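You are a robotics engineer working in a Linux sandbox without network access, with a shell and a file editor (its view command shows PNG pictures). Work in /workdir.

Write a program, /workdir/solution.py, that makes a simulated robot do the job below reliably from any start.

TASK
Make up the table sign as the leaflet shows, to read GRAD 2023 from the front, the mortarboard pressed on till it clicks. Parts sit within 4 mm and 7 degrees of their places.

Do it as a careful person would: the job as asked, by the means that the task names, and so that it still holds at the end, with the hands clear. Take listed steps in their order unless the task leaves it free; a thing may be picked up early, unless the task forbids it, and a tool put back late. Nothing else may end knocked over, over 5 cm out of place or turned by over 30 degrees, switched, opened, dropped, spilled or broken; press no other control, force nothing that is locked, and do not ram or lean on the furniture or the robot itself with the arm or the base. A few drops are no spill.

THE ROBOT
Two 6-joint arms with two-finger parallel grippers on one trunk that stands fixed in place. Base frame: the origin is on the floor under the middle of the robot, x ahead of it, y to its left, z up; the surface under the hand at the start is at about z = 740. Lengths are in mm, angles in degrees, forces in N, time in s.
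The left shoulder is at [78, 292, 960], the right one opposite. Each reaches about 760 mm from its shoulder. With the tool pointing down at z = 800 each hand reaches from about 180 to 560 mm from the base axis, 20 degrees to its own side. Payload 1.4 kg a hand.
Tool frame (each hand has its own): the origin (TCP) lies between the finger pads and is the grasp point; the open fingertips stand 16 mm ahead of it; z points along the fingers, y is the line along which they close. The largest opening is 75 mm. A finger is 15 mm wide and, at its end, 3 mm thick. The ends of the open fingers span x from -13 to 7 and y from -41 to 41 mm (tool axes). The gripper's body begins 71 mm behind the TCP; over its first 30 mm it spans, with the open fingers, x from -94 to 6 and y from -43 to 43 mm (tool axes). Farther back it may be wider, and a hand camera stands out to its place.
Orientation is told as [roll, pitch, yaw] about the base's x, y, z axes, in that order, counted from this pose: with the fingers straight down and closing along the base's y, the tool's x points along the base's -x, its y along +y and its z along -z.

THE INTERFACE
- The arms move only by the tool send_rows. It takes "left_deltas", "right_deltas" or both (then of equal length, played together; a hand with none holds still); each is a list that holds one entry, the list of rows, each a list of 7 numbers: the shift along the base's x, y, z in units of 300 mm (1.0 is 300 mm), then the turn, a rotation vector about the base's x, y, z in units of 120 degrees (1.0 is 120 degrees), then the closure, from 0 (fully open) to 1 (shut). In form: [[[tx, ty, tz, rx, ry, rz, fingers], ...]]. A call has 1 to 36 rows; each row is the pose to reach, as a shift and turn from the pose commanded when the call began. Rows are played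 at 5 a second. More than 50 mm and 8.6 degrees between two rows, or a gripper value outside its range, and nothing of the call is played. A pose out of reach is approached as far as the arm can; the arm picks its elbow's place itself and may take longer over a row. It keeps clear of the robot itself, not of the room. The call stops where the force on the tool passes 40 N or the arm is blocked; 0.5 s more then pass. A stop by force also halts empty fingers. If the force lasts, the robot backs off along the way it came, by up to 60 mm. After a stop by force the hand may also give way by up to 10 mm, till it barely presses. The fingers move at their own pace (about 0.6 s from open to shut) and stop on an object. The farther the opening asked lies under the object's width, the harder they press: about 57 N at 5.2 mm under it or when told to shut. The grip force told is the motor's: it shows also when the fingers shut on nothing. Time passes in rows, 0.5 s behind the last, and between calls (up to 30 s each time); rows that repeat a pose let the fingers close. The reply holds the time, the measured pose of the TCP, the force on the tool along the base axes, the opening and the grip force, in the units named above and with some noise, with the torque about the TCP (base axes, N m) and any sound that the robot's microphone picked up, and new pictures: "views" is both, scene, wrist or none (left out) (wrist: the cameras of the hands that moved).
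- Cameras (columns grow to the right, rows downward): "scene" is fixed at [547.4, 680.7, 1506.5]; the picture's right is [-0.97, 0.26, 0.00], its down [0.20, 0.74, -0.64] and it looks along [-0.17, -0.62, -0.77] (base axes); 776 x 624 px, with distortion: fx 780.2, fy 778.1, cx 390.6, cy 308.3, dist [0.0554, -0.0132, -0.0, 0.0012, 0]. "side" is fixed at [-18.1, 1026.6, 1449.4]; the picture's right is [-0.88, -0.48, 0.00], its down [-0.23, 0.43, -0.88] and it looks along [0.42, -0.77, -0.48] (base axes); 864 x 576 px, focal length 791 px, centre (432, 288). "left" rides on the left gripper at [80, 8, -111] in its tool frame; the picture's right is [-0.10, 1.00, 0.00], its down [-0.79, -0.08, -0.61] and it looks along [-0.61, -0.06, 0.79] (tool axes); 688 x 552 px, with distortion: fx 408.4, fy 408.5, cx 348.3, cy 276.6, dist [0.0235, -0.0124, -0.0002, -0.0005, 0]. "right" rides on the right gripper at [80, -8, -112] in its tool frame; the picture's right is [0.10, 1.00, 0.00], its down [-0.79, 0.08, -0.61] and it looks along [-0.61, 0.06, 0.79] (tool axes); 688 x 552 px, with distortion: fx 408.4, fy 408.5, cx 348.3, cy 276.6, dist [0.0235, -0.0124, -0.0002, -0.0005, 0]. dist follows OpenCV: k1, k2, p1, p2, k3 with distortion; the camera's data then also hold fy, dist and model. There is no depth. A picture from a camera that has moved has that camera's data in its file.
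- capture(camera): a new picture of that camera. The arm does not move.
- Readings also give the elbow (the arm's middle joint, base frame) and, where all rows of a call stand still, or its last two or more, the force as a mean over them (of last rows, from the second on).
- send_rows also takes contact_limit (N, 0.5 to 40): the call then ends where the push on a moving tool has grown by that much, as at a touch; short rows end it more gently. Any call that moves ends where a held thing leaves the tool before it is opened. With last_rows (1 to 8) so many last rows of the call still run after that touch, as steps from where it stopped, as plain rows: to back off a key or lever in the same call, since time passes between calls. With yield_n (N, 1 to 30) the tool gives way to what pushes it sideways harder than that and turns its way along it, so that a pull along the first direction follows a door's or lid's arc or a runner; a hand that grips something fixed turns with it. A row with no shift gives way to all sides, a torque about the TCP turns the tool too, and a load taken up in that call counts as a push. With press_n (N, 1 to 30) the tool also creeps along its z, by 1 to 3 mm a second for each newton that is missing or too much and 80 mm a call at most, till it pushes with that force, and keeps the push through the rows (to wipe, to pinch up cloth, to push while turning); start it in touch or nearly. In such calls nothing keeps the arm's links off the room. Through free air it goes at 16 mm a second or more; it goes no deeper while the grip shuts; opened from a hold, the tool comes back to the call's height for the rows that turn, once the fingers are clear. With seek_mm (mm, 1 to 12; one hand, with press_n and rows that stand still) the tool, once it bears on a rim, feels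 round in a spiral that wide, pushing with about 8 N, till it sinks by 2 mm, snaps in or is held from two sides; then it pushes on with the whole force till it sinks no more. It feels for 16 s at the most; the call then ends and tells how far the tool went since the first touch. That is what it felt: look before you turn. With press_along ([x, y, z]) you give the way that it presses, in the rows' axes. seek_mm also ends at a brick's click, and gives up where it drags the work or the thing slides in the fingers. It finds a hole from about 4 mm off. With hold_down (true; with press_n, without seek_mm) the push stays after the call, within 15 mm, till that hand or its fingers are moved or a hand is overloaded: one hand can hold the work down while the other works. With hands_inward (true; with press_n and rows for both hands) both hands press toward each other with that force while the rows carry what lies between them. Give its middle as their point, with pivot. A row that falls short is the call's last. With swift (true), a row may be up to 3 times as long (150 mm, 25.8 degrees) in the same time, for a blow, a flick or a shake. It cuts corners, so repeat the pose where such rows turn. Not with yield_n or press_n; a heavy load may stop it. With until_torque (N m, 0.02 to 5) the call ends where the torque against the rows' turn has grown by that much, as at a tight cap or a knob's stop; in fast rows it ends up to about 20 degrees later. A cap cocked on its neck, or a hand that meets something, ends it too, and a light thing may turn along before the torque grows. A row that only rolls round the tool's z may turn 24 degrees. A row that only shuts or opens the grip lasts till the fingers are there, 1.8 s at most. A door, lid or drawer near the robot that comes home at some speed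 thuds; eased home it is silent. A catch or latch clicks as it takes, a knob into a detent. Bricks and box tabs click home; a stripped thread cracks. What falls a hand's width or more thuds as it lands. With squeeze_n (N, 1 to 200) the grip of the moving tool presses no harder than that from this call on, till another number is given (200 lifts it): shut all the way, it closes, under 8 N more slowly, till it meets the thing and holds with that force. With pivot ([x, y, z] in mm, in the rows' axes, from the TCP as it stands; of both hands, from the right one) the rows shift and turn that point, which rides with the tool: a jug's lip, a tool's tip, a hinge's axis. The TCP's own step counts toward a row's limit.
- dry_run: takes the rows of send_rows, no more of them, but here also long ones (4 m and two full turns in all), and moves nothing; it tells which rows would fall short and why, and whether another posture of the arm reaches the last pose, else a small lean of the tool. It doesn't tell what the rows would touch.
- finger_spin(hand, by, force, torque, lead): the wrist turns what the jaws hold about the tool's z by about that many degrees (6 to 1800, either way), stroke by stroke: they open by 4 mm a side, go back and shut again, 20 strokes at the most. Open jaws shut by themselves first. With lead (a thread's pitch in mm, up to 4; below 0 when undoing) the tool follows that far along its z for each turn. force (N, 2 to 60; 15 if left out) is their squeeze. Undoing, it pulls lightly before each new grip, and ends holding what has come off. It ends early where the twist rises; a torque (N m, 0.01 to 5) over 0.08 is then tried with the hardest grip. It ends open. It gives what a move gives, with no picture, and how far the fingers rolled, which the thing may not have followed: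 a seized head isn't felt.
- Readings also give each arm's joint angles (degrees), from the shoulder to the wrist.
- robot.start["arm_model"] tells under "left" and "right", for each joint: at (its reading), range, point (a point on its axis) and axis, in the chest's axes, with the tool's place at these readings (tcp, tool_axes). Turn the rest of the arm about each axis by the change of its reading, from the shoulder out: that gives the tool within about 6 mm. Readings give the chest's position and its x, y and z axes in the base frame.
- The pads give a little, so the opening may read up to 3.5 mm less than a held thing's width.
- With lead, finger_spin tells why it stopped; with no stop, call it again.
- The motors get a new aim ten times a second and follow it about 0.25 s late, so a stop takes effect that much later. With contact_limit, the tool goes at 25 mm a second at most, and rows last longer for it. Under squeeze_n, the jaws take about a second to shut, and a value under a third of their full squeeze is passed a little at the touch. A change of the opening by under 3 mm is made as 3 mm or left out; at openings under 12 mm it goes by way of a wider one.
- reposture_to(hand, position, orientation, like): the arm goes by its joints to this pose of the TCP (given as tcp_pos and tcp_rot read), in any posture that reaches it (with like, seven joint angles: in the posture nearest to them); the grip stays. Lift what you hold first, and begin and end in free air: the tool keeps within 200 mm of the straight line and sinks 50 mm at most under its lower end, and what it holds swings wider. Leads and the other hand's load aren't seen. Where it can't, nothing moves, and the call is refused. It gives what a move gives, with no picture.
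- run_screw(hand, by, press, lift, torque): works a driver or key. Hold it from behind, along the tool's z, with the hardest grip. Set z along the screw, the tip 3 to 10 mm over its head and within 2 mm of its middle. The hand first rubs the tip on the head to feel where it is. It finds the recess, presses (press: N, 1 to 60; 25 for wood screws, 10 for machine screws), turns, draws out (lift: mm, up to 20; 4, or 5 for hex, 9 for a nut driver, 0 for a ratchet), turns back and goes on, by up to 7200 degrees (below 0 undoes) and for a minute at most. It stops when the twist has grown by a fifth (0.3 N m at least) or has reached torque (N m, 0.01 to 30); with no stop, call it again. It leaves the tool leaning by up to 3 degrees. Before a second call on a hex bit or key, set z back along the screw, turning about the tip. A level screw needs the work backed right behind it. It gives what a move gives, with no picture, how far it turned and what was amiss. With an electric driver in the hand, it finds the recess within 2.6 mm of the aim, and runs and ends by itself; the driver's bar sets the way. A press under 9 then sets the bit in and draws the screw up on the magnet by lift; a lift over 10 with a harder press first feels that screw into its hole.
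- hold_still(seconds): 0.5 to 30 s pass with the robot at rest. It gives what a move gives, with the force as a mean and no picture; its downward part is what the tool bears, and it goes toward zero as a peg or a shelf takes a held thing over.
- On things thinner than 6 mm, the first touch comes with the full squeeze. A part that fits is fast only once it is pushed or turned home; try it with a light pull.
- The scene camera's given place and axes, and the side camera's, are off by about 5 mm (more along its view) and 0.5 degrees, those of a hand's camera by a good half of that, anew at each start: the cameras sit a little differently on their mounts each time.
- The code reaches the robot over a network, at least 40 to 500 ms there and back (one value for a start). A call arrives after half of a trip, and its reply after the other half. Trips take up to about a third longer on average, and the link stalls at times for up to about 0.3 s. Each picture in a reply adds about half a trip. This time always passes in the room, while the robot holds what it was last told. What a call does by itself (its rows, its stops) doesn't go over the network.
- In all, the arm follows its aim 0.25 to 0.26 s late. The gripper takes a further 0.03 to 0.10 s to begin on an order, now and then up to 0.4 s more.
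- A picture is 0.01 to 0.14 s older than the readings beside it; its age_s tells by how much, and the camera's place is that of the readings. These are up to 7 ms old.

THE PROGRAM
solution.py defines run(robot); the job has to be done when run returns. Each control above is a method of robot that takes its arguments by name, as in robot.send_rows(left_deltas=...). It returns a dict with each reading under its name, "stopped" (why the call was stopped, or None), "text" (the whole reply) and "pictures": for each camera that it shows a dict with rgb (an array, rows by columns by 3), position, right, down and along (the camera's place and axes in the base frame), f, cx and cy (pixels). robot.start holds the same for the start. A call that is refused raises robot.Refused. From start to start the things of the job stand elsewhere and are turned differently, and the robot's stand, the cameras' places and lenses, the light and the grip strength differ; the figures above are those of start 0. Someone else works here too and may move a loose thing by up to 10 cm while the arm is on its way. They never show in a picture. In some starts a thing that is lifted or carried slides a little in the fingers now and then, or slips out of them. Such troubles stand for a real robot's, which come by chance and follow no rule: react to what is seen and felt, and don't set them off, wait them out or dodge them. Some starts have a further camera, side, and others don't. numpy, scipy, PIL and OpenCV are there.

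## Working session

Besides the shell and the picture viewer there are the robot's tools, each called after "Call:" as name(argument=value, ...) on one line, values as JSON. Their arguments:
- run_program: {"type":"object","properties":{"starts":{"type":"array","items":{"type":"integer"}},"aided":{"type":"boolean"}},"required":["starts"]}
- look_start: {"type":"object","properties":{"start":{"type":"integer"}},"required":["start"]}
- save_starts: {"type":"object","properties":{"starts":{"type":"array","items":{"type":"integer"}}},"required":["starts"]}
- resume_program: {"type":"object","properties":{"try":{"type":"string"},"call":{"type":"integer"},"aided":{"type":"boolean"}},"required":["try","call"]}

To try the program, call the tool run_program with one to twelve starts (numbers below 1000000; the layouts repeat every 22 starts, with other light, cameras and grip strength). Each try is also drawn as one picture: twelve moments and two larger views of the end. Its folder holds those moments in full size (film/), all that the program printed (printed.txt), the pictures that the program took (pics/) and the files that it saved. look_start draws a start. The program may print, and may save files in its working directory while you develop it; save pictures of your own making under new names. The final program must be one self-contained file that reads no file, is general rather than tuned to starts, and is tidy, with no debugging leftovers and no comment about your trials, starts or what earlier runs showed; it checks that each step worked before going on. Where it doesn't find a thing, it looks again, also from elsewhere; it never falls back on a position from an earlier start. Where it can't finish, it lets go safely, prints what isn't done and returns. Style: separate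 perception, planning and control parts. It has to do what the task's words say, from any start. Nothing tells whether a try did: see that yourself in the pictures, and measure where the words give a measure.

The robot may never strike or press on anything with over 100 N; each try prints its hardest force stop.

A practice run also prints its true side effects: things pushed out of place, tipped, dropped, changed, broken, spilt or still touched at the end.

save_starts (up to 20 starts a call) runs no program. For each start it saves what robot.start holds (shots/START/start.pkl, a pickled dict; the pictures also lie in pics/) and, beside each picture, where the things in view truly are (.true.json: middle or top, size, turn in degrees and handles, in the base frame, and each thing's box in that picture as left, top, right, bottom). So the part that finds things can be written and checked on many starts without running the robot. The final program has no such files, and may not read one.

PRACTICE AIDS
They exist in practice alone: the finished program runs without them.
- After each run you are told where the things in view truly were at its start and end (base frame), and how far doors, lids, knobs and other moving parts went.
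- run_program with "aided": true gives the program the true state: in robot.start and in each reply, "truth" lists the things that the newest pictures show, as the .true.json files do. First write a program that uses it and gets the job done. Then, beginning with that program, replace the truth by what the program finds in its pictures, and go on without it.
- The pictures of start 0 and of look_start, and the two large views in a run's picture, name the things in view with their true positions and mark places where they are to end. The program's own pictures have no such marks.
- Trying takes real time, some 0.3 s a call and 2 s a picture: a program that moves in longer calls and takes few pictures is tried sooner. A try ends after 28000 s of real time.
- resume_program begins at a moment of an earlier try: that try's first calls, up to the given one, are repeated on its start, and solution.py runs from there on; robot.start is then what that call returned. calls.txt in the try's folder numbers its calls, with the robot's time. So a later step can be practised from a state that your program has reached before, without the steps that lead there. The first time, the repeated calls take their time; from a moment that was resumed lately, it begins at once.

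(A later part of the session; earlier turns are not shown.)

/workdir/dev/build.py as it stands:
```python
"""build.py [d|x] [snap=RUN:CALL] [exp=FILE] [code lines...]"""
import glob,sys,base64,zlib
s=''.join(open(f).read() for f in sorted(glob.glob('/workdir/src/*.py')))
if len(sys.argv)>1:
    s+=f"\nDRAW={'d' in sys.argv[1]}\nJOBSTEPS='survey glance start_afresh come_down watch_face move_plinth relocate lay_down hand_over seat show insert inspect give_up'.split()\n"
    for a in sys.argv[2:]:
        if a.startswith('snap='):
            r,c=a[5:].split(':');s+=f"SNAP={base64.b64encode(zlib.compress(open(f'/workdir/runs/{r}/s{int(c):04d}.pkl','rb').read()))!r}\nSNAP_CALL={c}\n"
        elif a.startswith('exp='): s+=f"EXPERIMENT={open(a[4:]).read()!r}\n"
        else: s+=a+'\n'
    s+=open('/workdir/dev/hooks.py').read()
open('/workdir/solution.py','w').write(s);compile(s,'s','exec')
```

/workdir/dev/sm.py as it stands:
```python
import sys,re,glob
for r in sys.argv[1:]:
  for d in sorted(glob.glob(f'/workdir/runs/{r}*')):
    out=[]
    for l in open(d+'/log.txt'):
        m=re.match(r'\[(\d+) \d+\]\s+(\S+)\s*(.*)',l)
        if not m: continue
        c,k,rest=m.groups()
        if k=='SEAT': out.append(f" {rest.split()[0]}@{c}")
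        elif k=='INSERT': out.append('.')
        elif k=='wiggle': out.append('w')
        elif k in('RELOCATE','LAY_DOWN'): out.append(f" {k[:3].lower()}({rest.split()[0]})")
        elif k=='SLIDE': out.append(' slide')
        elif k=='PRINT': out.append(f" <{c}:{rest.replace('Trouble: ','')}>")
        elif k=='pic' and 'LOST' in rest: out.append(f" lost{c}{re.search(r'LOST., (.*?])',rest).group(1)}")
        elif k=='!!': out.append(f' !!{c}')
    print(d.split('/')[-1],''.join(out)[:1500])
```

```bash
cd /workdir && python3 dev/sm.py 045; grep -n "EXP seated backwards 2" runs/045_start5/log.txt; awk '/EXP seated backwards 2/{f=1} f' runs/045_start5/log.txt | grep -v -e glide -e travel | sed -E 's/  +/ /g' | cut -c1-150 | head -90
```

```text
045_start10  rel(G) lay(G) G@57. <77:EXP seated backwards G> rel(G) lay(G) G@133. R@181. <205:the A isn't where it was> A@237. D@285. <303:EXP seated backwards D> rel(D) lay(D) D@347. 2@394. 0@444. 2@491.w <507:EXP seated backwards 2> rel(2) lay(2) 2@555. 3@600.w <619:EXP seated backwards 3> rel(3) lay(3) <650:can't find the 3> 3@667. cap@701. <723:The sign is made up.>
045_start2  slide rel(2) lay(2) rel(cap) lay(cap) <69:the left hand missed the plinth> slide G@116. <131:EXP seated backwards G> rel(G) lay(G) G@186. R@235. A@287. D@331. <345:EXP seated backwards D> D@366. 2@411. 0@458. 2@500.w. <546:EXP seated backwards 2> rel(2) lay(2) lay(2) lay(2) lay(2) 2@668. 3@711. <726:EXP seated backwards 3> rel(3) lay(3) 3@769. cap@804. <829:The sign is made up.>
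045_start5  slide rel(cap) lay(cap) G@66. <83:EXP seated backwards G> G@107. <132:the R isn't where it was> R@159. A@204. D@254. <267:EXP seated backwards D> rel(D) lay(D) D@307. 2@352. 0@400. 2@448. <465:EXP seated backwards 2> rel(2) <477:found no way to move the 2> rel(2) <480:found no way to move the 2> rel(2) <483:found no way to move the 2> !!487 <487:the left arm didn't get there: left hand out of reach, approached as far as the arm can> <569:can't find the 2> <636:can't find the 2> !!640 <640:the left arm didn't get there: left hand out of reach, approached as far as the arm can> <722:can't find the 2> 2@787.w.w. 3@853.w. <888:EXP seated backwards 3> rel(3) lay(3) 3@930. cap@962. <981:The sign is made up.>
045_start9  slide rel(cap) lay(cap) G@74. <90:EXP seated backwards G> rel(G) <112:the G isn't where it was> rel(G) <128:found no way to move the G> rel(G) <131:found no way to move the G> <161:can't find the G> rel(G) lay(G) G@201. R@243. A@299.w D@350. <366:EXP seated backwards D> D@389. 2@432. 0@476. 2@526.w <544:EXP seated backwards 2> rel(2) lay(2) <589:can't find the 2> lay(2) 2@630. 3@681. <706:EXP seated backwards 3> rel(3) lay(3) 3@747. cap@778. <801:The sign is made up.>
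534:[465 812] PRINT EXP seated backwards 2
[465 812] PRINT EXP seated backwards 2
[465 812] SURVEY
[467 817] pic 199 scene pl:0.79 3:0.72 ca:0.82 3.0s
[468 817] pic 200 left 0.7s
[469 817] confirm 3 True
[469 817] pic 201 right 3:0.70 ca:0.83 pl:0.87 0.3s
[469 817] GLANCE left 
[471 826] confirm 3 True
[471 826] pic 202 left 3:0.63 pl:0.69 1.8s
[472 826] pic 203 scene 3:0.74 ca:0.84 pl:0.77 3.4s
[473 836] GLANCE right 
[475 841] pic 204 right pl:0.68 0.2s
[476 841] pic 205 scene 3:0.70 ca:0.76 pl:0.74 ('NEW', ['2']) 3.7s
[477 850] RELOCATE 2 6
[477 850] PULLPLAN None
[477 850] PRINT Trouble: found no way to move the 2
[477 850] SURVEY
[478 850] pic 206 scene 3:0.77 pl:0.77 ca:0.82 0.1s
[479 850] pic 207 left 0.0s
[480 850] pic 208 right 3:0.69 ca:0.81 pl:0.90 0.1s
[480 850] RELOCATE 2 6
[480 850] PULLPLAN None
[480 850] PRINT Trouble: found no way to move the 2
[480 850] SURVEY
[481 850] pic 209 scene 3:0.78 pl:0.77 ca:0.82 0.1s
[482 850] pic 210 left 0.0s
[483 850] pic 211 right 3:0.69 ca:0.79 pl:0.89 0.1s
[483 850] RELOCATE 2 6
[483 850] PULLPLAN None
[483 850] PRINT Trouble: found no way to move the 2
[483 850] START_AFRESH
[483 850] SURVEY
[484 850] pic 212 scene 0.1s
[485 850] pic 213 left 0.0s
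[486 850] pic 214 right 1.5s
[486 850] GLANCE left 
[487 871] !! send_rows None []
[487 871] PRINT Trouble: the left arm didn't get there: left hand out of reach, approached as far as the arm can
[487 871] SURVEY
[490 878] pic 215 scene 0.1s
[491 878] pic 216 left 0.0s
[492 878] pic 217 right 1.4s
[492 878] GLANCE left 
[494 886] pic 218 left 0.3s
[495 886] pic 219 scene 0.1s
[496 892] GLANCE right 
[496 892] GLANCE left 
[498 898] pic 220 left 0.0s
[499 898] pic 221 scene 0.1s
[500 905] GLANCE right 
[503 909] pic 222 right 0.0s
[504 909] pic 223 scene 0.1s
[505 912] GLANCE left 
[507 917] pic 224 left 0.0s
[508 917] pic 225 scene 0.1s
[509 924] GLANCE right 
[511 928] pic 226 right 0.0s
[512 928] pic 227 scene 0.1s
[513 933] GLANCE left plinth
[515 938] pic 228 left 0.2s
[516 938] pic 229 scene 0.1s
[517 943] GLANCE right plinth
[519 947] pic 230 right 0.0s
[520 947] pic 231 scene 0.1s
[521 952] GLANCE left plinth
[523 954] pic 232 left 0.0s
[524 954] pic 233 scene 0.1s
[525 958] GLANCE right plinth
[527 961] pic 234 right 0.0s
[528 961] pic 235 scene 0.1s
[529 964] GLANCE left plinth
[531 968] pic 236 left ('NEW', ['plinth', 'G', 'R', 'A', 'D', '2', '0', 'cap']) 3.9s
[532 968] pic 237 scene 5.7s
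[533 982] GLANCE right plinth
[535 987] pic 238 right pl:0.77 0.3s
[536 987] pic 239 scene ca:0.79 pl:0.75 ('NEW', ['3']) 3.9s
[537 996] GLANCE left plinth
[539 999] pic 240 left 0.1s
[540 999] pic 241 scene pl:0.79 ca:0.80 3:0.72 3.1s
[541 1006] GLANCE right plinth
[543 1009] confirm 3 True
[543 1009] pic 242 right 3:0.75 ca:0.68 pl:0.86 0.4s
[544 1009] pic 243 scene 3:0.70 pl:0.79 2.7s
[545 1017] GLANCE left plinth
[547 1021] pic 244 left pl:0.80 0.1s
[548 1021] pic 245 scene pl:0.79 ca:0.77 3:0.77 2.6s
[549 1028] GLANCE right plinth
[551 1032] pic 246 right pl:0.75 0.5s
[552 1032] pic 247 scene ca:0.72 3:0.72 pl:0.86 2.6s
[553 1040] GLANCE left plinth
```

```bash
cd /workdir && awk '/EXP seated backwards G/{f=1} f' runs/045_start9/log.txt | grep -v -e glide -e travel | sed -E 's/  +/ /g' | cut -c1-150 | head -70
```

```text
[90 150] PRINT EXP seated backwards G
[90 150] SURVEY
[93 158] pic 35 scene R:0.89 2:0.84 A:0.78 2:0.79 pl:0.79 D:0.80 3:0.76 0:0.79 ca:0.74 0.6s
[94 158] pic 36 left 0:0.79 2:0.70 pl:0.72 R:0.61 0.2s
[95 158] confirm A True
[95 158] pic 37 right 2:0.76 3:0.67 A:0.72 pl:0.82 3.8s
[95 158] GLANCE left 
[97 167] confirm D True
[97 167] confirm A True
[97 167] pic 38 left 0:0.69 D:0.71 2:0.66 pl:0.60 ca:0.78 A:0.61 R:0.66 0.9s
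[98 167] pic 39 scene R:0.89 2:0.83 pl:0.79 A:0.80 2:0.78 0:0.78 D:0.80 3:0.76 ca:0.72 1.0s
[99 172] GLANCE right 
[101 176] confirm R True
[101 176] confirm D True
[101 176] MIRRORED G right 0.69
[101 176] pic 40 right ca:0.83 pl:0.77 0:0.77 R:0.69 D:0.78 ('NEW', ['G']) 0.7s
[102 176] pic 41 scene R:0.90 2:0.84 pl:0.90 A:0.80 2:0.79 0:0.79 D:0.79 3:0.75 ca:0.77 G:0.59 0.2s
[103 181] INSPECT G
[103 181] WATCH_FACE left G
[105 185] pic 42 left pl*:0.66 G*:0.72 2:0.64 D:0.71 R:0.58 Gseat[ -0.2 0.2 0.4 0.1 0.3 -179.3] 0.4s
[105 185] SURVEY
[107 189] pic 43 scene R:0.90 2:0.83 pl:0.85 A:0.81 2:0.78 0:0.78 D:0.79 3:0.77 ca:0.73 G:0.61 0.2s
[108 189] pic 44 left 2:0.69 D:0.66 0:0.80 pl:0.85 0.1s
[109 189] pic 45 right 2:0.76 3:0.67 A:0.74 pl:0.81 0.1s
[109 189] RELOCATE G 0
[109 189] COME_DOWN G left y[-2, 0, 69]z[-0.17, -0.0, -0.98]c-1o38 m28
[111 194] pic 46 scene 2:0.89 R:0.91 A:0.81 0:0.78 D:0.79 ca:0.56 pl:0.79 0.2s
[112 194] pic 47 left ca:0.72 pl:0.65 3:0.62 | MISS Gseat[ -0.2 0.3 0.3 0. 0.3 -179.4] 0.2s
[112 194] PRINT Trouble: the G isn't where it was
[112 194] SURVEY
[114 199] pic 48 scene 2:0.84 R:0.90 pl:0.79 A:0.81 0:0.78 2:0.76 D:0.79 3:0.77 ca:0.72 1.0s
[115 199] pic 49 left 0:0.79 2:0.73 pl:0.74 0.1s
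[116 199] confirm A True
[116 199] pic 50 right 3:0.67 2:0.77 A:0.74 pl:0.83 3.1s
[116 199] GLANCE left 
[118 209] confirm R True
[118 209] pic 51 left 2:0.69 R:0.71 ca:0.67 2:0.63 5.3s
[119 209] pic 52 scene 2:0.84 R:0.89 pl:0.78 A:0.81 2:0.77 0:0.77 3:0.78 D:0.80 ca:0.74 1.9s
[120 222] GLANCE right 
[122 225] pic 53 right 2:0.82 ca:0.71 3:0.76 pl:0.75 R:0.66 D:0.67 0.9s
[123 225] pic 54 scene 2:0.84 pl:0.80 R:0.89 A:0.79 2:0.79 0:0.79 3:0.75 D:0.79 ca:0.71 2.4s
[124 231] GLANCE left plinth
[126 236] confirm A True
[126 236] pic 55 left A:0.72 pl:0.67 ('NEW', ['G']) 1.3s
[127 236] pic 56 scene 2:0.87 R:0.90 0:0.76 D:0.79 pl:0.73 3:0.73 0.1s
[128 242] RELOCATE G 0
[128 242] PULLPLAN None
[128 242] PRINT Trouble: found no way to move the G
[128 242] SURVEY
[129 242] pic 57 scene 2:0.84 pl:0.79 R:0.89 A:0.81 2:0.77 0:0.79 3:0.77 D:0.79 ca:0.76 0.2s
[130 242] pic 58 left 2:0.69 D:0.63 0:0.77 pl:0.71 0.2s
[131 242] pic 59 right 2:0.76 3:0.67 A:0.71 pl:0.82 0.2s
[131 242] RELOCATE G 0
[131 242] PULLPLAN None
[131 242] PRINT Trouble: found no way to move the G
[131 242] START_AFRESH
[131 242] SURVEY
[132 242] pic 60 scene ('NEW', ['G', 'R', 'A', 'D', '2', '0', '2', '3', 'cap']) 5.3s
[133 242] pic 61 left 2:0.69 D:0.68 0:0.77 1.7s
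[134 242] pic 62 right A:0.75 3:0.69 2:0.75 1.6s
[134 242] GLANCE left plinth
[136 258] pic 63 left 2:0.88 A:0.76 2.6s
[137 258] pic 64 scene 2:0.87 R:0.89 G:0.61 0:0.82 A:0.80 D:0.79 3:0.75 2:0.79 0.2s
[138 266] GLANCE right plinth
[140 271] pic 65 right R:0.77 0.2s
[141 271] pic 66 scene R:0.89 2:0.85 G:0.63 0:0.81 D:0.80 2:0.79 ca:0.73 1.9s
[142 277] GLANCE left plinth
[144 280] pic 67 left 0:0.86 2:0.83 D:0.72 0.2s
[145 280] pic 68 scene A:0.81 ca:0.72 2:0.78 3:0.77 1.6s
[146 285] GLANCE right plinth
```

```bash
cd /workdir && rm -rf /tmp/src_046 && cp -r src /tmp/src_046 && python3 dev/build.py d "CALL_CAP=1400" "CPU_CAP=700" && cat dev/chk.py
```

```text
"""stdin: lines 'start: x y z yaw; ...' in the order plinth G R A D 2 0 2 3 cap -> places in the plinth's frame"""
import sys, re, numpy as np
for line in sys.stdin:
    if ':' not in line: continue
    name, rest = line.split(':', 1)
    v = np.array([float(x) for x in re.findall(r'-?\d+\.?\d*', rest)]).reshape(10, 4)
    a = np.radians(v[0, 3]); R = np.array([[np.cos(a), -np.sin(a)], [np.sin(a), np.cos(a)]])
    loc = (v[1:, :2] - v[0, :2]) @ R
    dy = (v[1:, 3] - v[0, 3] + 180) % 360 - 180
    print(name, ' '.join('%s(%.0f,%.0f,%.0f,%+.0f)' % (n, *l, z, d) for n, l, z, d in zip('GRAD2023c', loc, v[1:, 2], dy)))
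```

Call:
run_program(starts=[297,298,299,300,301,302,303,304,305,306,307,308])

```text
start 297: the program ran to its end; ended at 822 s after 489 calls; force stops 0; side effects: none; picture: runs/046_start297/film.png
truly, at the start (base frame, mm): sign plinth middle [574.0, 11.0, 779.0], turned -104.0 degrees; g-shaped letter middle [581.0, -309.0, 748.0], turned -100.0 degrees; r-shaped letter middle [561.0, 220.0, 748.0], turned -95.0 degrees; a-shaped letter middle [585.0, -219.0, 748.0], turned -87.0 degrees; d-shaped letter middle [588.0, 333.0, 748.0], turned -70.0 degrees; two-shaped numeral middle [359.0, -197.0, 748.0], turned -99.0 degrees; zero-shaped numeral middle [427.0, 266.0, 748.0], turned -107.0 degrees; two-shaped numeral middle [330.0, 113.0, 748.0], turned -112.0 degrees; three-shaped numeral middle [480.0, -328.0, 748.0], turned -69.0 degrees; mortarboard middle [316.0, -71.0, 751.0], turned -137.0 degrees
truly, at the end (base frame, mm): sign plinth middle [367.0, 43.0, 779.0], turned -66.0 degrees; g-shaped letter middle [354.0, 145.0, 846.0], turned -65.0 degrees; r-shaped letter middle [381.0, 85.0, 846.0], turned -66.0 degrees; a-shaped letter middle [408.0, 25.0, 846.0], turned -65.0 degrees; d-shaped letter middle [436.0, -35.0, 846.0], turned -66.0 degrees; two-shaped numeral middle [295.0, 129.0, 781.0], turned -66.0 degrees; zero-shaped numeral middle [316.0, 84.0, 781.0], turned -66.0 degrees; two-shaped numeral middle [336.0, 39.0, 781.0], turned -66.0 degrees; three-shaped numeral middle [357.0, -7.0, 781.0], turned -66.0 degrees; mortarboard middle [376.0, -68.0, 791.0], turned -66.0 degrees
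Trouble: the left hand is held up
The sign is made up.
calls 489 pics 191 clock 821 cpu 79

start 298: the program ran to its end; ended at 1090 s after 474 calls; force stops 0; side effects: none; picture: runs/046_start298/film.png
truly, at the start (base frame, mm): sign plinth middle [511.0, 3.0, 779.0], turned 0.0 degrees; g-shaped letter middle [555.0, -363.0, 748.0], turned -100.0 degrees; r-shaped letter middle [560.0, 171.0, 748.0], turned -98.0 degrees; a-shaped letter middle [588.0, -259.0, 748.0], turned -109.0 degrees; d-shaped letter middle [588.0, 274.0, 748.0], turned -117.0 degrees; two-shaped numeral middle [365.0, -150.0, 748.0], turned -105.0 degrees; zero-shaped numeral middle [383.0, 216.0, 748.0], turned -94.0 degrees; two-shaped numeral middle [370.0, 116.0, 748.0], turned -91.0 degrees; three-shaped numeral middle [350.0, -295.0, 748.0], turned -97.0 degrees; mortarboard middle [614.0, -132.0, 751.0], turned -145.0 degrees
truly, at the end (base frame, mm): sign plinth middle [354.0, 10.0, 779.0], turned 40.0 degrees; g-shaped letter middle [259.0, -31.0, 846.0], turned 41.0 degrees; r-shaped letter middle [309.0, 11.0, 846.0], turned 40.0 degrees; a-shaped letter middle [360.0, 54.0, 846.0], turned 40.0 degrees; d-shaped letter middle [410.0, 97.0, 846.0], turned 41.0 degrees; two-shaped numeral middle [366.0, -19.0, 781.0], turned 40.0 degrees; zero-shaped numeral middle [329.0, -51.0, 781.0], turned 40.0 degrees; two-shaped numeral middle [290.0, -83.0, 781.0], turned 40.0 degrees; three-shaped numeral middle [405.0, 13.0, 781.0], turned 40.0 degrees; mortarboard middle [458.0, 48.0, 791.0], turned 40.0 degrees
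Trouble: the R isn't where it was
Trouble: the D slipped from the left hand
The sign is made up.
calls 474 pics 206 clock 1088 cpu 114

start 299: the program ran to its end; ended at 924 s after 532 calls; force stops 0; side effects: none; picture: runs/046_start299/film.png
truly, at the start (base frame, mm): sign plinth middle [590.0, -83.0, 779.0], turned 93.0 degrees; g-shaped letter middle [689.0, -374.0, 748.0], turned -89.0 degrees; r-shaped letter middle [557.0, 121.0, 748.0], turned -85.0 degrees; a-shaped letter middle [613.0, -291.0, 748.0], turned -83.0 degrees; d-shaped letter middle [573.0, 245.0, 748.0], turned -109.0 degrees; two-shaped numeral middle [359.0, -297.0, 748.0], turned -66.0 degrees; zero-shaped numeral middle [449.0, 244.0, 748.0], turned -69.0 degrees; two-shaped numeral middle [391.0, 10.0, 748.0], turned -79.0 degrees; three-shaped numeral middle [476.0, -421.0, 748.0], turned -103.0 degrees; mortarboard middle [469.0, -158.0, 751.0], turned 88.0 degrees
truly, at the end (base frame, mm): sign plinth middle [367.0, -69.0, 779.0], turned 113.0 degrees; g-shaped letter middle [378.0, -172.0, 846.0], turned 114.0 degrees; r-shaped letter middle [352.0, -111.0, 846.0], turned 113.0 degrees; a-shaped letter middle [326.0, -50.0, 846.0], turned 113.0 degrees; d-shaped letter middle [300.0, 10.0, 846.0], turned 113.0 degrees; two-shaped numeral middle [398.0, -66.0, 781.0], turned 113.0 degrees; zero-shaped numeral middle [417.0, -112.0, 781.0], turned 113.0 degrees; two-shaped numeral middle [437.0, -158.0, 781.0], turned 114.0 degrees; three-shaped numeral middle [378.0, -20.0, 781.0], turned 113.0 degrees; mortarboard middle [361.0, 41.0, 791.0], turned 113.0 degrees
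Trouble: the 2 isn't where it was
Trouble: the 2 isn't where it was
The sign is made up.
calls 532 pics 211 clock 923 cpu 77

start 300: the program ran to its end; ended at 794 s after 475 calls; force stops 0; side effects: none; picture: runs/046_start300/film.png
truly, at the start (base frame, mm): sign plinth middle [463.0, -34.0, 779.0], turned -171.0 degrees; g-shaped letter middle [557.0, -394.0, 748.0], turned -83.0 degrees; r-shaped letter middle [667.0, 106.0, 748.0], turned -71.0 degrees; a-shaped letter middle [550.0, -177.0, 748.0], turned -62.0 degrees; d-shaped letter middle [624.0, 247.0, 748.0], turned -79.0 degrees; two-shaped numeral middle [335.0, -210.0, 748.0], turned -63.0 degrees; zero-shaped numeral middle [407.0, 233.0, 748.0], turned -117.0 degrees; two-shaped numeral middle [558.0, 148.0, 748.0], turned -122.0 degrees; three-shaped numeral middle [506.0, -291.0, 748.0], turned -80.0 degrees; mortarboard middle [344.0, -301.0, 751.0], turned -74.0 degrees
truly, at the end (base frame, mm): sign plinth middle [381.0, -27.0, 779.0], turned 130.0 degrees; g-shaped letter middle [421.0, -122.0, 846.0], turned 130.0 degrees; r-shaped letter middle [379.0, -71.0, 846.0], turned 130.0 degrees; a-shaped letter middle [337.0, -20.0, 846.0], turned 130.0 degrees; d-shaped letter middle [295.0, 30.0, 846.0], turned 130.0 degrees; two-shaped numeral middle [410.0, -14.0, 781.0], turned 130.0 degrees; zero-shaped numeral middle [442.0, -53.0, 781.0], turned 130.0 degrees; two-shaped numeral middle [474.0, -92.0, 781.0], turned 130.0 degrees; three-shaped numeral middle [378.0, 24.0, 781.0], turned 130.0 degrees; mortarboard middle [344.0, 78.0, 791.0], turned 130.0 degrees
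Trouble: the 3 isn't where it was
The sign is made up.
calls 475 pics 204 clock 794 cpu 74

start 301: the program ran to its end; ended at 971 s after 594 calls; force stops 0; side effects: none; picture: runs/046_start301/film.png
truly, at the start (base frame, mm): sign plinth middle [573.0, -66.0, 779.0], turned -79.0 degrees; g-shaped letter middle [647.0, -383.0, 748.0], turned -128.0 degrees; r-shaped letter middle [563.0, 142.0, 748.0], turned -96.0 degrees; a-shaped letter middle [668.0, -282.0, 748.0], turned -89.0 degrees; d-shaped letter middle [560.0, 265.0, 748.0], turned -75.0 degrees; two-shaped numeral middle [487.0, -286.0, 748.0], turned -119.0 degrees; zero-shaped numeral middle [315.0, 112.0, 748.0], turned -46.0 degrees; two-shaped numeral middle [360.0, 16.0, 748.0], turned -99.0 degrees; three-shaped numeral middle [511.0, -362.0, 748.0], turned -95.0 degrees; mortarboard middle [312.0, -146.0, 751.0], turned 141.0 degrees
truly, at the end (base frame, mm): sign plinth middle [341.0, 54.0, 779.0], turned -62.0 degrees; g-shaped letter middle [322.0, 156.0, 846.0], turned -63.0 degrees; r-shaped letter middle [353.0, 97.0, 846.0], turned -63.0 degrees; a-shaped letter middle [383.0, 39.0, 846.0], turned -62.0 degrees; d-shaped letter middle [414.0, -19.0, 846.0], turned -63.0 degrees; two-shaped numeral middle [264.0, 137.0, 781.0], turned -62.0 degrees; zero-shaped numeral middle [287.0, 93.0, 781.0], turned -62.0 degrees; two-shaped numeral middle [311.0, 48.0, 781.0], turned -62.0 degrees; three-shaped numeral middle [334.0, 4.0, 781.0], turned -62.0 degrees; mortarboard middle [356.0, -55.0, 791.0], turned -62.0 degrees
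Trouble: the G slipped from the right hand
Trouble: the G slipped from the right hand
Trouble: the D slipped from the left hand
The sign is made up.
calls 594 pics 228 clock 970 cpu 90

start 302: the program ran to its end; ended at 1262 s after 643 calls; force stops 0; side effects: none; picture: runs/046_start302/film.png
truly, at the start (base frame, mm): sign plinth middle [507.0, -79.0, 779.0], turned 93.0 degrees; g-shaped letter middle [592.0, -414.0, 748.0], turned -80.0 degrees; r-shaped letter middle [598.0, 155.0, 748.0], turned -78.0 degrees; a-shaped letter middle [566.0, -284.0, 748.0], turned -92.0 degrees; d-shaped letter middle [638.0, 239.0, 748.0], turned -82.0 degrees; two-shaped numeral middle [395.0, -285.0, 748.0], turned -58.0 degrees; zero-shaped numeral middle [352.0, 215.0, 748.0], turned -52.0 degrees; two-shaped numeral middle [445.0, 134.0, 748.0], turned -81.0 degrees; three-shaped numeral middle [479.0, -406.0, 748.0], turned -104.0 degrees; mortarboard middle [330.0, -170.0, 751.0], turned 45.0 degrees
truly, at the end (base frame, mm): sign plinth middle [359.0, 99.0, 779.0], turned 92.0 degrees; g-shaped letter middle [333.0, -1.0, 846.0], turned 92.0 degrees; r-shaped letter middle [330.0, 65.0, 846.0], turned 92.0 degrees; a-shaped letter middle [328.0, 130.0, 846.0], turned 92.0 degrees; d-shaped letter middle [326.0, 196.0, 846.0], turned 92.0 degrees; two-shaped numeral middle [390.0, 91.0, 781.0], turned 92.0 degrees; zero-shaped numeral middle [392.0, 41.0, 781.0], turned 92.0 degrees; two-shaped numeral middle [393.0, -9.0, 781.0], turned 92.0 degrees; three-shaped numeral middle [388.0, 140.0, 781.0], turned 92.0 degrees; mortarboard middle [394.0, 204.0, 791.0], turned 92.0 degrees
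Trouble: the R has slid in the fingers
Trouble: the D slipped from the left hand
Trouble: the 0 isn't where it should be
Trouble: the 0 has slid in the fingers
Trouble: the 0 has slid in the fingers
Trouble: the 0 slipped from the right hand
The sign is made up.
calls 643 pics 256 clock 1261 cpu 102

start 303: the program ran to its end; ended at 1034 s after 606 calls; force stops 0; side effects: none; picture: runs/046_start303/film.png
truly, at the start (base frame, mm): sign plinth middle [515.0, 66.0, 779.0], turned -179.0 degrees; g-shaped letter middle [609.0, -264.0, 748.0], turned -90.0 degrees; r-shaped letter middle [571.0, 205.0, 748.0], turned -54.0 degrees; a-shaped letter middle [609.0, -156.0, 748.0], turned -91.0 degrees; d-shaped letter middle [703.0, 304.0, 748.0], turned -100.0 degrees; two-shaped numeral middle [364.0, -148.0, 748.0], turned -68.0 degrees; zero-shaped numeral middle [531.0, 364.0, 748.0], turned -62.0 degrees; two-shaped numeral middle [462.0, 265.0, 748.0], turned -123.0 degrees; three-shaped numeral middle [471.0, -315.0, 748.0], turned -88.0 degrees; mortarboard middle [323.0, -60.0, 751.0], turned -149.0 degrees
truly, at the end (base frame, mm): sign plinth middle [331.0, -40.0, 779.0], turned 120.0 degrees; g-shaped letter middle [354.0, -140.0, 846.0], turned 120.0 degrees; r-shaped letter middle [321.0, -83.0, 846.0], turned 119.0 degrees; a-shaped letter middle [288.0, -26.0, 846.0], turned 120.0 degrees; d-shaped letter middle [256.0, 32.0, 846.0], turned 120.0 degrees; two-shaped numeral middle [362.0, -33.0, 781.0], turned 120.0 degrees; zero-shaped numeral middle [386.0, -76.0, 781.0], turned 120.0 degrees; two-shaped numeral middle [411.0, -120.0, 781.0], turned 120.0 degrees; three-shaped numeral middle [337.0, 11.0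, 781.0], turned 120.0 degrees; mortarboard middle [312.0, 70.0, 791.0], turned 119.0 degrees
Trouble: the G slipped from the right hand
Trouble: the R slipped from the left hand
Trouble: the 2 isn't where it should be
Trouble: the 2 isn't where it should be
Trouble: the 2 isn't where it should be
Trouble: the left hand is held up
The sign is made up.
calls 606 pics 239 clock 1034 cpu 97

start 304: the program ran to its end; ended at 850 s after 506 calls; force stops 0; side effects: none; picture: runs/046_start304/film.png
truly, at the start (base frame, mm): sign plinth middle [602.0, -90.0, 779.0], turned -87.0 degrees; g-shaped letter middle [652.0, -431.0, 748.0], turned -126.0 degrees; r-shaped letter middle [552.0, 122.0, 748.0], turned -80.0 degrees; a-shaped letter middle [554.0, -292.0, 748.0], turned -86.0 degrees; d-shaped letter middle [661.0, 195.0, 748.0], turned -93.0 degrees; two-shaped numeral middle [440.0, -322.0, 748.0], turned -107.0 degrees; zero-shaped numeral middle [523.0, 217.0, 748.0], turned -91.0 degrees; two-shaped numeral middle [395.0, -27.0, 748.0], turned -76.0 degrees; three-shaped numeral middle [534.0, -360.0, 748.0], turned -82.0 degrees; mortarboard middle [374.0, -111.0, 751.0], turned 80.0 degrees
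truly, at the end (base frame, mm): sign plinth middle [376.0, 99.0, 779.0], turned -49.0 degrees; g-shaped letter middle [333.0, 193.0, 846.0], turned -49.0 degrees; r-shaped letter middle [377.0, 143.0, 846.0], turned -49.0 degrees; a-shaped letter middle [420.0, 93.0, 846.0], turned -49.0 degrees; d-shaped letter middle [464.0, 44.0, 846.0], turned -49.0 degrees; two-shaped numeral middle [281.0, 161.0, 781.0], turned -49.0 degrees; zero-shaped numeral middle [314.0, 123.0, 781.0], turned -49.0 degrees; two-shaped numeral middle [347.0, 86.0, 781.0], turned -49.0 degrees; three-shaped numeral middle [380.0, 48.0, 781.0], turned -49.0 degrees; mortarboard middle [416.0, -5.0, 791.0], turned -49.0 degrees
Trouble: the D slipped from the left hand
The sign is made up.
calls 506 pics 206 clock 849 cpu 76

start 305: the program ran to its end; ended at 862 s after 471 calls; force stops 0; side effects: none; picture: runs/046_start305/film.png
truly, at the start (base frame, mm): sign plinth middle [590.0, -41.0, 779.0], turned 116.0 degrees; g-shaped letter middle [584.0, -422.0, 748.0], turned -83.0 degrees; r-shaped letter middle [582.0, 175.0, 748.0], turned -89.0 degrees; a-shaped letter middle [656.0, -250.0, 748.0], turned -86.0 degrees; d-shaped letter middle [566.0, 258.0, 748.0], turned -97.0 degrees; two-shaped numeral middle [475.0, -287.0, 748.0], turned -108.0 degrees; zero-shaped numeral middle [379.0, 220.0, 748.0], turned -59.0 degrees; two-shaped numeral middle [358.0, 58.0, 748.0], turned -58.0 degrees; three-shaped numeral middle [380.0, -243.0, 748.0], turned -49.0 degrees; mortarboard middle [383.0, -108.0, 751.0], turned 73.0 degrees
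truly, at the end (base frame, mm): sign plinth middle [335.0, -24.0, 779.0], turned 94.0 degrees; g-shaped letter middle [312.0, -125.0, 846.0], turned 94.0 degrees; r-shaped letter middle [307.0, -59.0, 846.0], turned 94.0 degrees; a-shaped letter middle [303.0, 7.0, 846.0], turned 94.0 degrees; d-shaped letter middle [298.0, 73.0, 846.0], turned 94.0 degrees; two-shaped numeral middle [365.0, -31.0, 781.0], turned 94.0 degrees; zero-shaped numeral middle [369.0, -81.0, 781.0], turned 94.0 degrees; two-shaped numeral middle [372.0, -131.0, 781.0], turned 94.0 degrees; three-shaped numeral middle [362.0, 19.0, 781.0], turned 94.0 degrees; mortarboard middle [366.0, 83.0, 791.0], turned 94.0 degrees
Trouble: the cap isn't where it was
The sign is made up.
calls 471 pics 201 clock 861 cpu 80

start 306: the program ran to its end; ended at 833 s after 471 calls; force stops 0; side effects: none; picture: runs/046_start306/film.png
truly, at the start (base frame, mm): sign plinth middle [461.0, -9.0, 779.0], turned 150.0 degrees; g-shaped letter middle [641.0, -398.0, 748.0], turned -80.0 degrees; r-shaped letter middle [558.0, 173.0, 748.0], turned -99.0 degrees; a-shaped letter middle [546.0, -225.0, 748.0], turned -86.0 degrees; d-shaped letter middle [679.0, 256.0, 748.0], turned -102.0 degrees; two-shaped numeral middle [423.0, -290.0, 748.0], turned -103.0 degrees; zero-shaped numeral middle [422.0, 251.0, 748.0], turned -92.0 degrees; two-shaped numeral middle [421.0, 183.0, 748.0], turned -113.0 degrees; three-shaped numeral middle [513.0, -372.0, 748.0], turned -46.0 degrees; mortarboard middle [417.0, -194.0, 751.0], turned 19.0 degrees
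truly, at the end (base frame, mm): sign plinth middle [338.0, 40.0, 779.0], turned 110.0 degrees; g-shaped letter middle [344.0, -63.0, 846.0], turned 110.0 degrees; r-shaped letter middle [321.0, -1.0, 846.0], turned 110.0 degrees; a-shaped letter middle [298.0, 61.0, 846.0], turned 110.0 degrees; d-shaped letter middle [275.0, 123.0, 846.0], turned 110.0 degrees; two-shaped numeral middle [369.0, 42.0, 781.0], turned 110.0 degrees; zero-shaped numeral middle [386.0, -5.0, 781.0], turned 110.0 degrees; two-shaped numeral middle [403.0, -51.0, 781.0], turned 111.0 degrees; three-shaped numeral middle [352.0, 89.0, 781.0], turned 110.0 degrees; mortarboard middle [337.0, 151.0, 791.0], turned 111.0 degrees
The sign is made up.
calls 471 pics 191 clock 832 cpu 73

start 307: the program ran to its end; ended at 1027 s after 521 calls; force stops 0; side effects: none; picture: runs/046_start307/film.png
truly, at the start (base frame, mm): sign plinth middle [582.0, -107.0, 779.0], turned -65.0 degrees; g-shaped letter middle [552.0, -450.0, 748.0], turned -87.0 degrees; r-shaped letter middle [549.0, 103.0, 748.0], turned -76.0 degrees; a-shaped letter middle [647.0, -320.0, 748.0], turned -77.0 degrees; d-shaped letter middle [563.0, 199.0, 748.0], turned -93.0 degrees; two-shaped numeral middle [535.0, -328.0, 748.0], turned -128.0 degrees; zero-shaped numeral middle [350.0, 181.0, 748.0], turned -64.0 degrees; two-shaped numeral middle [437.0, 100.0, 748.0], turned -92.0 degrees; three-shaped numeral middle [324.0, -279.0, 748.0], turned -71.0 degrees; mortarboard middle [358.0, -72.0, 751.0], turned -108.0 degrees
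truly, at the end (base frame, mm): sign plinth middle [352.0, 39.0, 779.0], turned -61.0 degrees; g-shaped letter middle [330.0, 140.0, 846.0], turned -61.0 degrees; r-shaped letter middle [362.0, 82.0, 846.0], turned -60.0 degrees; a-shaped letter middle [395.0, 24.0, 846.0], turned -61.0 degrees; d-shaped letter middle [427.0, -33.0, 846.0], turned -61.0 degrees; two-shaped numeral middle [273.0, 119.0, 781.0], turned -60.0 degrees; zero-shaped numeral middle [297.0, 76.0, 781.0], turned -60.0 degrees; two-shaped numeral middle [321.0, 32.0, 781.0], turned -61.0 degrees; three-shaped numeral middle [346.0, -12.0, 781.0], turned -61.0 degrees; mortarboard middle [370.0, -71.0, 791.0], turned -60.0 degrees
Trouble: the left arm didn't get there: left hand out of reach, approached as far as the arm can
The sign is made up.
calls 521 pics 207 clock 1025 cpu 81

start 308: the program ran to its end; ended at 1041 s after 494 calls; force stops 0; side effects: none; picture: runs/046_start308/film.png
truly, at the start (base frame, mm): sign plinth middle [482.0, 68.0, 779.0], turned -13.0 degrees; g-shaped letter middle [670.0, -337.0, 748.0], turned -71.0 degrees; r-shaped letter middle [591.0, 206.0, 748.0], turned -89.0 degrees; a-shaped letter middle [563.0, -223.0, 748.0], turned -84.0 degrees; d-shaped letter middle [630.0, 310.0, 748.0], turned -104.0 degrees; two-shaped numeral middle [574.0, -154.0, 748.0], turned -87.0 degrees; zero-shaped numeral middle [441.0, 313.0, 748.0], turned -62.0 degrees; two-shaped numeral middle [471.0, 231.0, 748.0], turned -109.0 degrees; three-shaped numeral middle [358.0, -300.0, 748.0], turned -63.0 degrees; mortarboard middle [516.0, -76.0, 751.0], turned 167.0 degrees
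truly, at the end (base frame, mm): sign plinth middle [357.0, 49.0, 779.0], turned 47.0 degrees; g-shaped letter middle [268.0, -4.0, 846.0], turned 48.0 degrees; r-shaped letter middle [312.0, 45.0, 846.0], turned 48.0 degrees; a-shaped letter middle [357.0, 94.0, 846.0], turned 47.0 degrees; d-shaped letter middle [402.0, 142.0, 846.0], turned 48.0 degrees; two-shaped numeral middle [373.0, 22.0, 781.0], turned 47.0 degrees; zero-shaped numeral middle [339.0, -15.0, 781.0], turned 48.0 degrees; two-shaped numeral middle [305.0, -51.0, 781.0], turned 48.0 degrees; three-shaped numeral middle [406.0, 59.0, 781.0], turned 47.0 degrees; mortarboard middle [455.0, 100.0, 791.0], turned 47.0 degrees
Trouble: the R slipped from the left hand
The sign is made up.
calls 494 pics 199 clock 1038 cpu 77
```

```bash
cd /workdir && python3 dev/chk.py <<'EOF'
297: 367 43 779 -66; 354 145 846 -65; 381 85 846 -66; 408 25 846 -65; 436 -35 846 -66; 295 129 781 -66; 316 84 781 -66; 336 39 781 -66; 357 -7 781 -66; 376 -68 791 -66
298: 354 10 779 40; 259 -31 846 41; 309 11 846 40; 360 54 846 40; 410 97 846 41; 366 -19 781 40; 329 -51 781 40; 290 -83 781 40; 405 13 781 40; 458 48 791 40
299: 367 -69 779 113; 378 -172 846 114; 352 -111 846 113; 326 -50 846 113; 300 10 846 113; 398 -66 781 113; 417 -112 781 113; 437 -158 781 114; 378 -20 781 113; 361 41 791 113
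300: 381 -27 779 130; 421 -122 846 130; 379 -71 846 130; 337 -20 846 130; 295 30 846 130; 410 -14 781 130; 442 -53 781 130; 474 -92 781 130; 378 24 781 130; 344 78 791 130
301: 341 54 779 -62; 322 156 846 -63; 353 97 846 -63; 383 39 846 -62; 414 -19 846 -63; 264 137 781 -62; 287 93 781 -62; 311 48 781 -62; 334 4 781 -62; 356 -55 791 -62
302: 359 99 779 92; 333 -1 846 92; 330 65 846 92; 328 130 846 92; 326 196 846 92; 390 91 781 92; 392 41 781 92; 393 -9 781 92; 388 140 781 92; 394 204 791 92
303: 331 -40 779 120; 354 -140 846 120; 321 -83 846 119; 288 -26 846 120; 256 32 846 120; 362 -33 781 120; 386 -76 781 120; 411 -120 781 120; 337 11 781 120; 312 70 791 119
304: 376 99 779 -49; 333 193 846 -49; 377 143 846 -49; 420 93 846 -49; 464 44 846 -49; 281 161 781 -49; 314 123 781 -49; 347 86 781 -49; 380 48 781 -49; 416 -5 791 -49
305: 335 -24 779 94; 312 -125 846 94; 307 -59 846 94; 303 7 846 94; 298 73 846 94; 365 -31 781 94; 369 -81 781 94; 372 -131 781 94; 362 19 781 94; 366 83 791 94
306: 338 40 779 110; 344 -63 846 110; 321 -1 846 110; 298 61 846 110; 275 123 846 110; 369 42 781 110; 386 -5 781 110; 403 -51 781 111; 352 89 781 110; 337 151 791 111
307: 352 39 779 -61; 330 140 846 -61; 362 82 846 -60; 395 24 846 -61; 427 -33 846 -61; 273 119 781 -60; 297 76 781 -60; 321 32 781 -61; 346 -12 781 -61; 370 -71 791 -60
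308: 357 49 779 47; 268 -4 846 48; 312 45 846 48; 357 94 846 47; 402 142 846 48; 373 22 781 47; 339 -15 781 48; 305 -51 781 48; 406 59 781 47; 455 100 791 47
EOF
python3 dev/sm.py 046; grep -h MIRRORED runs/046*/log.txt
```

```text
297 G(-98,30,846,+1) R(-33,30,846,+0) A(33,30,846,+1) D(99,31,846,+0) 2(-108,-31,781,+0) 0(-58,-30,781,+0) 2(-9,-30,781,+0) 3(42,-29,781,+0) c(105,-37,791,+0)
298 G(-99,30,846,+1) R(-34,30,846,+0) A(33,30,846,+0) D(99,31,846,+1) 2(-9,-30,781,+0) 0(-58,-31,781,+0) 2(-109,-30,781,+0) 3(41,-30,781,+0) c(104,-38,791,+0)
299 G(-99,30,846,+1) R(-33,30,846,+0) A(34,30,846,+0) D(99,31,846,+0) 2(-9,-30,781,+0) 0(-59,-29,781,+0) 2(-109,-30,781,+1) 3(41,-29,781,+0) c(104,-37,791,+0)
300 G(-98,30,846,+0) R(-32,30,846,+0) A(34,29,846,+0) D(99,29,846,+0) 2(-9,-31,781,+0) 0(-59,-30,781,+0) 2(-110,-29,781,+0) 3(41,-30,781,+0) c(104,-39,791,+0)
301 G(-99,31,846,-1) R(-32,31,846,-1) A(33,30,846,+0) D(99,30,846,-1) 2(-109,-29,781,+0) 0(-60,-29,781,+0) 2(-9,-29,781,+0) 3(41,-30,781,+0) c(103,-38,791,+0)
302 G(-99,29,846,+0) R(-33,30,846,+0) A(32,30,846,+0) D(98,30,846,+0) 2(-9,-31,781,+0) 0(-59,-31,781,+0) 2(-109,-30,781,+0) 3(40,-30,781,+0) c(104,-39,791,+0)
303 G(-98,30,846,+0) R(-32,30,846,-1) A(34,30,846,+0) D(100,29,846,+0) 2(-9,-30,781,+0) 0(-59,-30,781,+0) 2(-109,-29,781,+0) 3(41,-31,781,+0) c(105,-39,791,-1)
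304 G(-99,29,846,+0) R(-33,30,846,+0) A(33,29,846,+0) D(99,30,846,+0) 2(-109,-31,781,+0) 0(-59,-31,781,+0) 2(-9,-30,781,+0) 3(41,-30,781,+0) c(105,-38,791,+0)
305 G(-99,30,846,+0) R(-33,30,846,+0) A(33,30,846,+0) D(99,30,846,+0) 2(-9,-29,781,+0) 0(-59,-30,781,+0) 2(-109,-29,781,+0) 3(41,-30,781,+0) c(105,-38,791,+0)
306 G(-99,30,846,+0) R(-33,30,846,+0) A(33,30,846,+0) D(100,31,846,+0) 2(-9,-30,781,+0) 0(-59,-30,781,+0) 2(-108,-30,781,+1) 3(41,-30,781,+0) c(105,-37,791,+1)
307 G(-99,30,846,+0) R(-33,30,846,+1) A(34,30,846,+0) D(99,31,846,+0) 2(-108,-30,781,+1) 0(-59,-30,781,+1) 2(-9,-31,781,+0) 3(42,-30,781,+0) c(105,-38,791,+1)
308 G(-99,29,846,+1) R(-34,30,846,+1) A(33,31,846,+0) D(99,31,846,+1) 2(-9,-30,781,+0) 0(-59,-30,781,+1) 2(-109,-30,781,+1) 3(41,-29,781,+0) c(104,-37,791,+0)
046_start297  slide rel(2) lay(2) <21:the left hand is held up> rel(cap) lay(cap) G@89. R@135.w. A@194. D@240. 2@291. 0@339. 2@381. 3@428. cap@463. <489:The sign is made up.>
046_start298  slide rel(2) lay(2) G@62. lost85['R'] <85:the R isn't where it was> R@112.w A@163. !!191 <191:the D slipped from the left hand> D@221. 2@272. 0@313. 2@355. 3@399.w rel(cap) lay(cap) cap@451. <474:The sign is made up.>
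046_start299  slide rel(2) lay(2) rel(cap) lay(cap) G@89.w R@138. A@185.w D@236. 2@282. 0@331. <355:the 2 isn't where it was> <362:the 2 isn't where it was> 2@389.w.w.w 3@462.w. cap@509. <532:The sign is made up.>
046_start300  slide G@52. R@98. A@140.w. D@195. 2@240. 0@283. 2@328. lost350['3'] <350:the 3 isn't where it was> 3@378.w. rel(cap) lay(cap) cap@449. <475:The sign is made up.>
046_start301  slide rel(R) lay(R) rel(0) lay(0) rel(2) lay(2) !!86 <86:the G slipped from the right hand> !!101 <101:the G slipped from the right hand> G@134.w. R@198. A@248. !!277 <277:the D slipped from the left hand> D@311. 2@370.w.. 0@439.w 2@483. 3@533. cap@568. <594:The sign is made up.>
046_start302  slide rel(2) lay(2) rel(0) lay(0) G@84.w.w. R@166 <182:the R has slid in the fingers> R@182. A@225. !!253 <253:the D slipped from the left hand> D@284. 2@338.w.w. <406:the 0 isn't where it should be> <409:the 0 has slid in the fingers> <411:the 0 has slid in the fingers> lay(0) 0@456 !!458 <458:the 0 slipped from the right hand> 0@491. 2@540. 3@586. cap@618. <643:The sign is made up.>
046_start303  slide rel(2) lay(2) rel(cap) lay(cap) !!72 <72:the G slipped from the right hand> G@104. !!144 <144:the R slipped from the left hand> R@175.w. A@238.w D@291. 2@336. 0@383.w. <439:the 2 isn't where it should be> <447:the 2 isn't where it should be> <455:the 2 isn't where it should be> lay(2) <459:the left hand is held up> 2@502. 3@556. cap@585. <606:The sign is made up.>
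046_start304  slide rel(R) lay(R) rel(2) lay(2) G@81. R@126. A@171. rel(D) !!205 <205:the D slipped from the left hand> rel(D) lay(D) D@259. 2@313. 0@360. 2@403. 3@452. cap@480.w <506:The sign is made up.>
046_start305  slide rel(2) lay(2) rel(cap) <25:the cap isn't where it was> slide rel(cap) lay(cap) G@94. R@137. A@181. D@226. 2@271. 0@319. 2@363. 3@404.w. cap@450. <471:The sign is made up.>
046_start306  slide G@55. R@101. A@148. D@192. 2@243.w. 0@304. 2@352. 3@398. rel(cap) lay(cap) cap@447. <471:The sign is made up.>
046_start307  slide rel(R) lay(R) rel(0) lay(0) rel(2) lay(2) rel(cap) lay(cap) !!95 <95:the left arm didn't get there: left hand out of reach, approached as far as the arm can> G@128. R@171. A@218. D@266. 2@309. 0@354. 2@400.w. 3@465. cap@497. <521:The sign is made up.>
046_start308  slide G@58. !!95 <95:the R slipped from the left hand> R@127. A@179. D@226. 2@274. 0@316. 2@364. 3@414. rel(cap) lay(cap) cap@466. <494:The sign is made up.>
```

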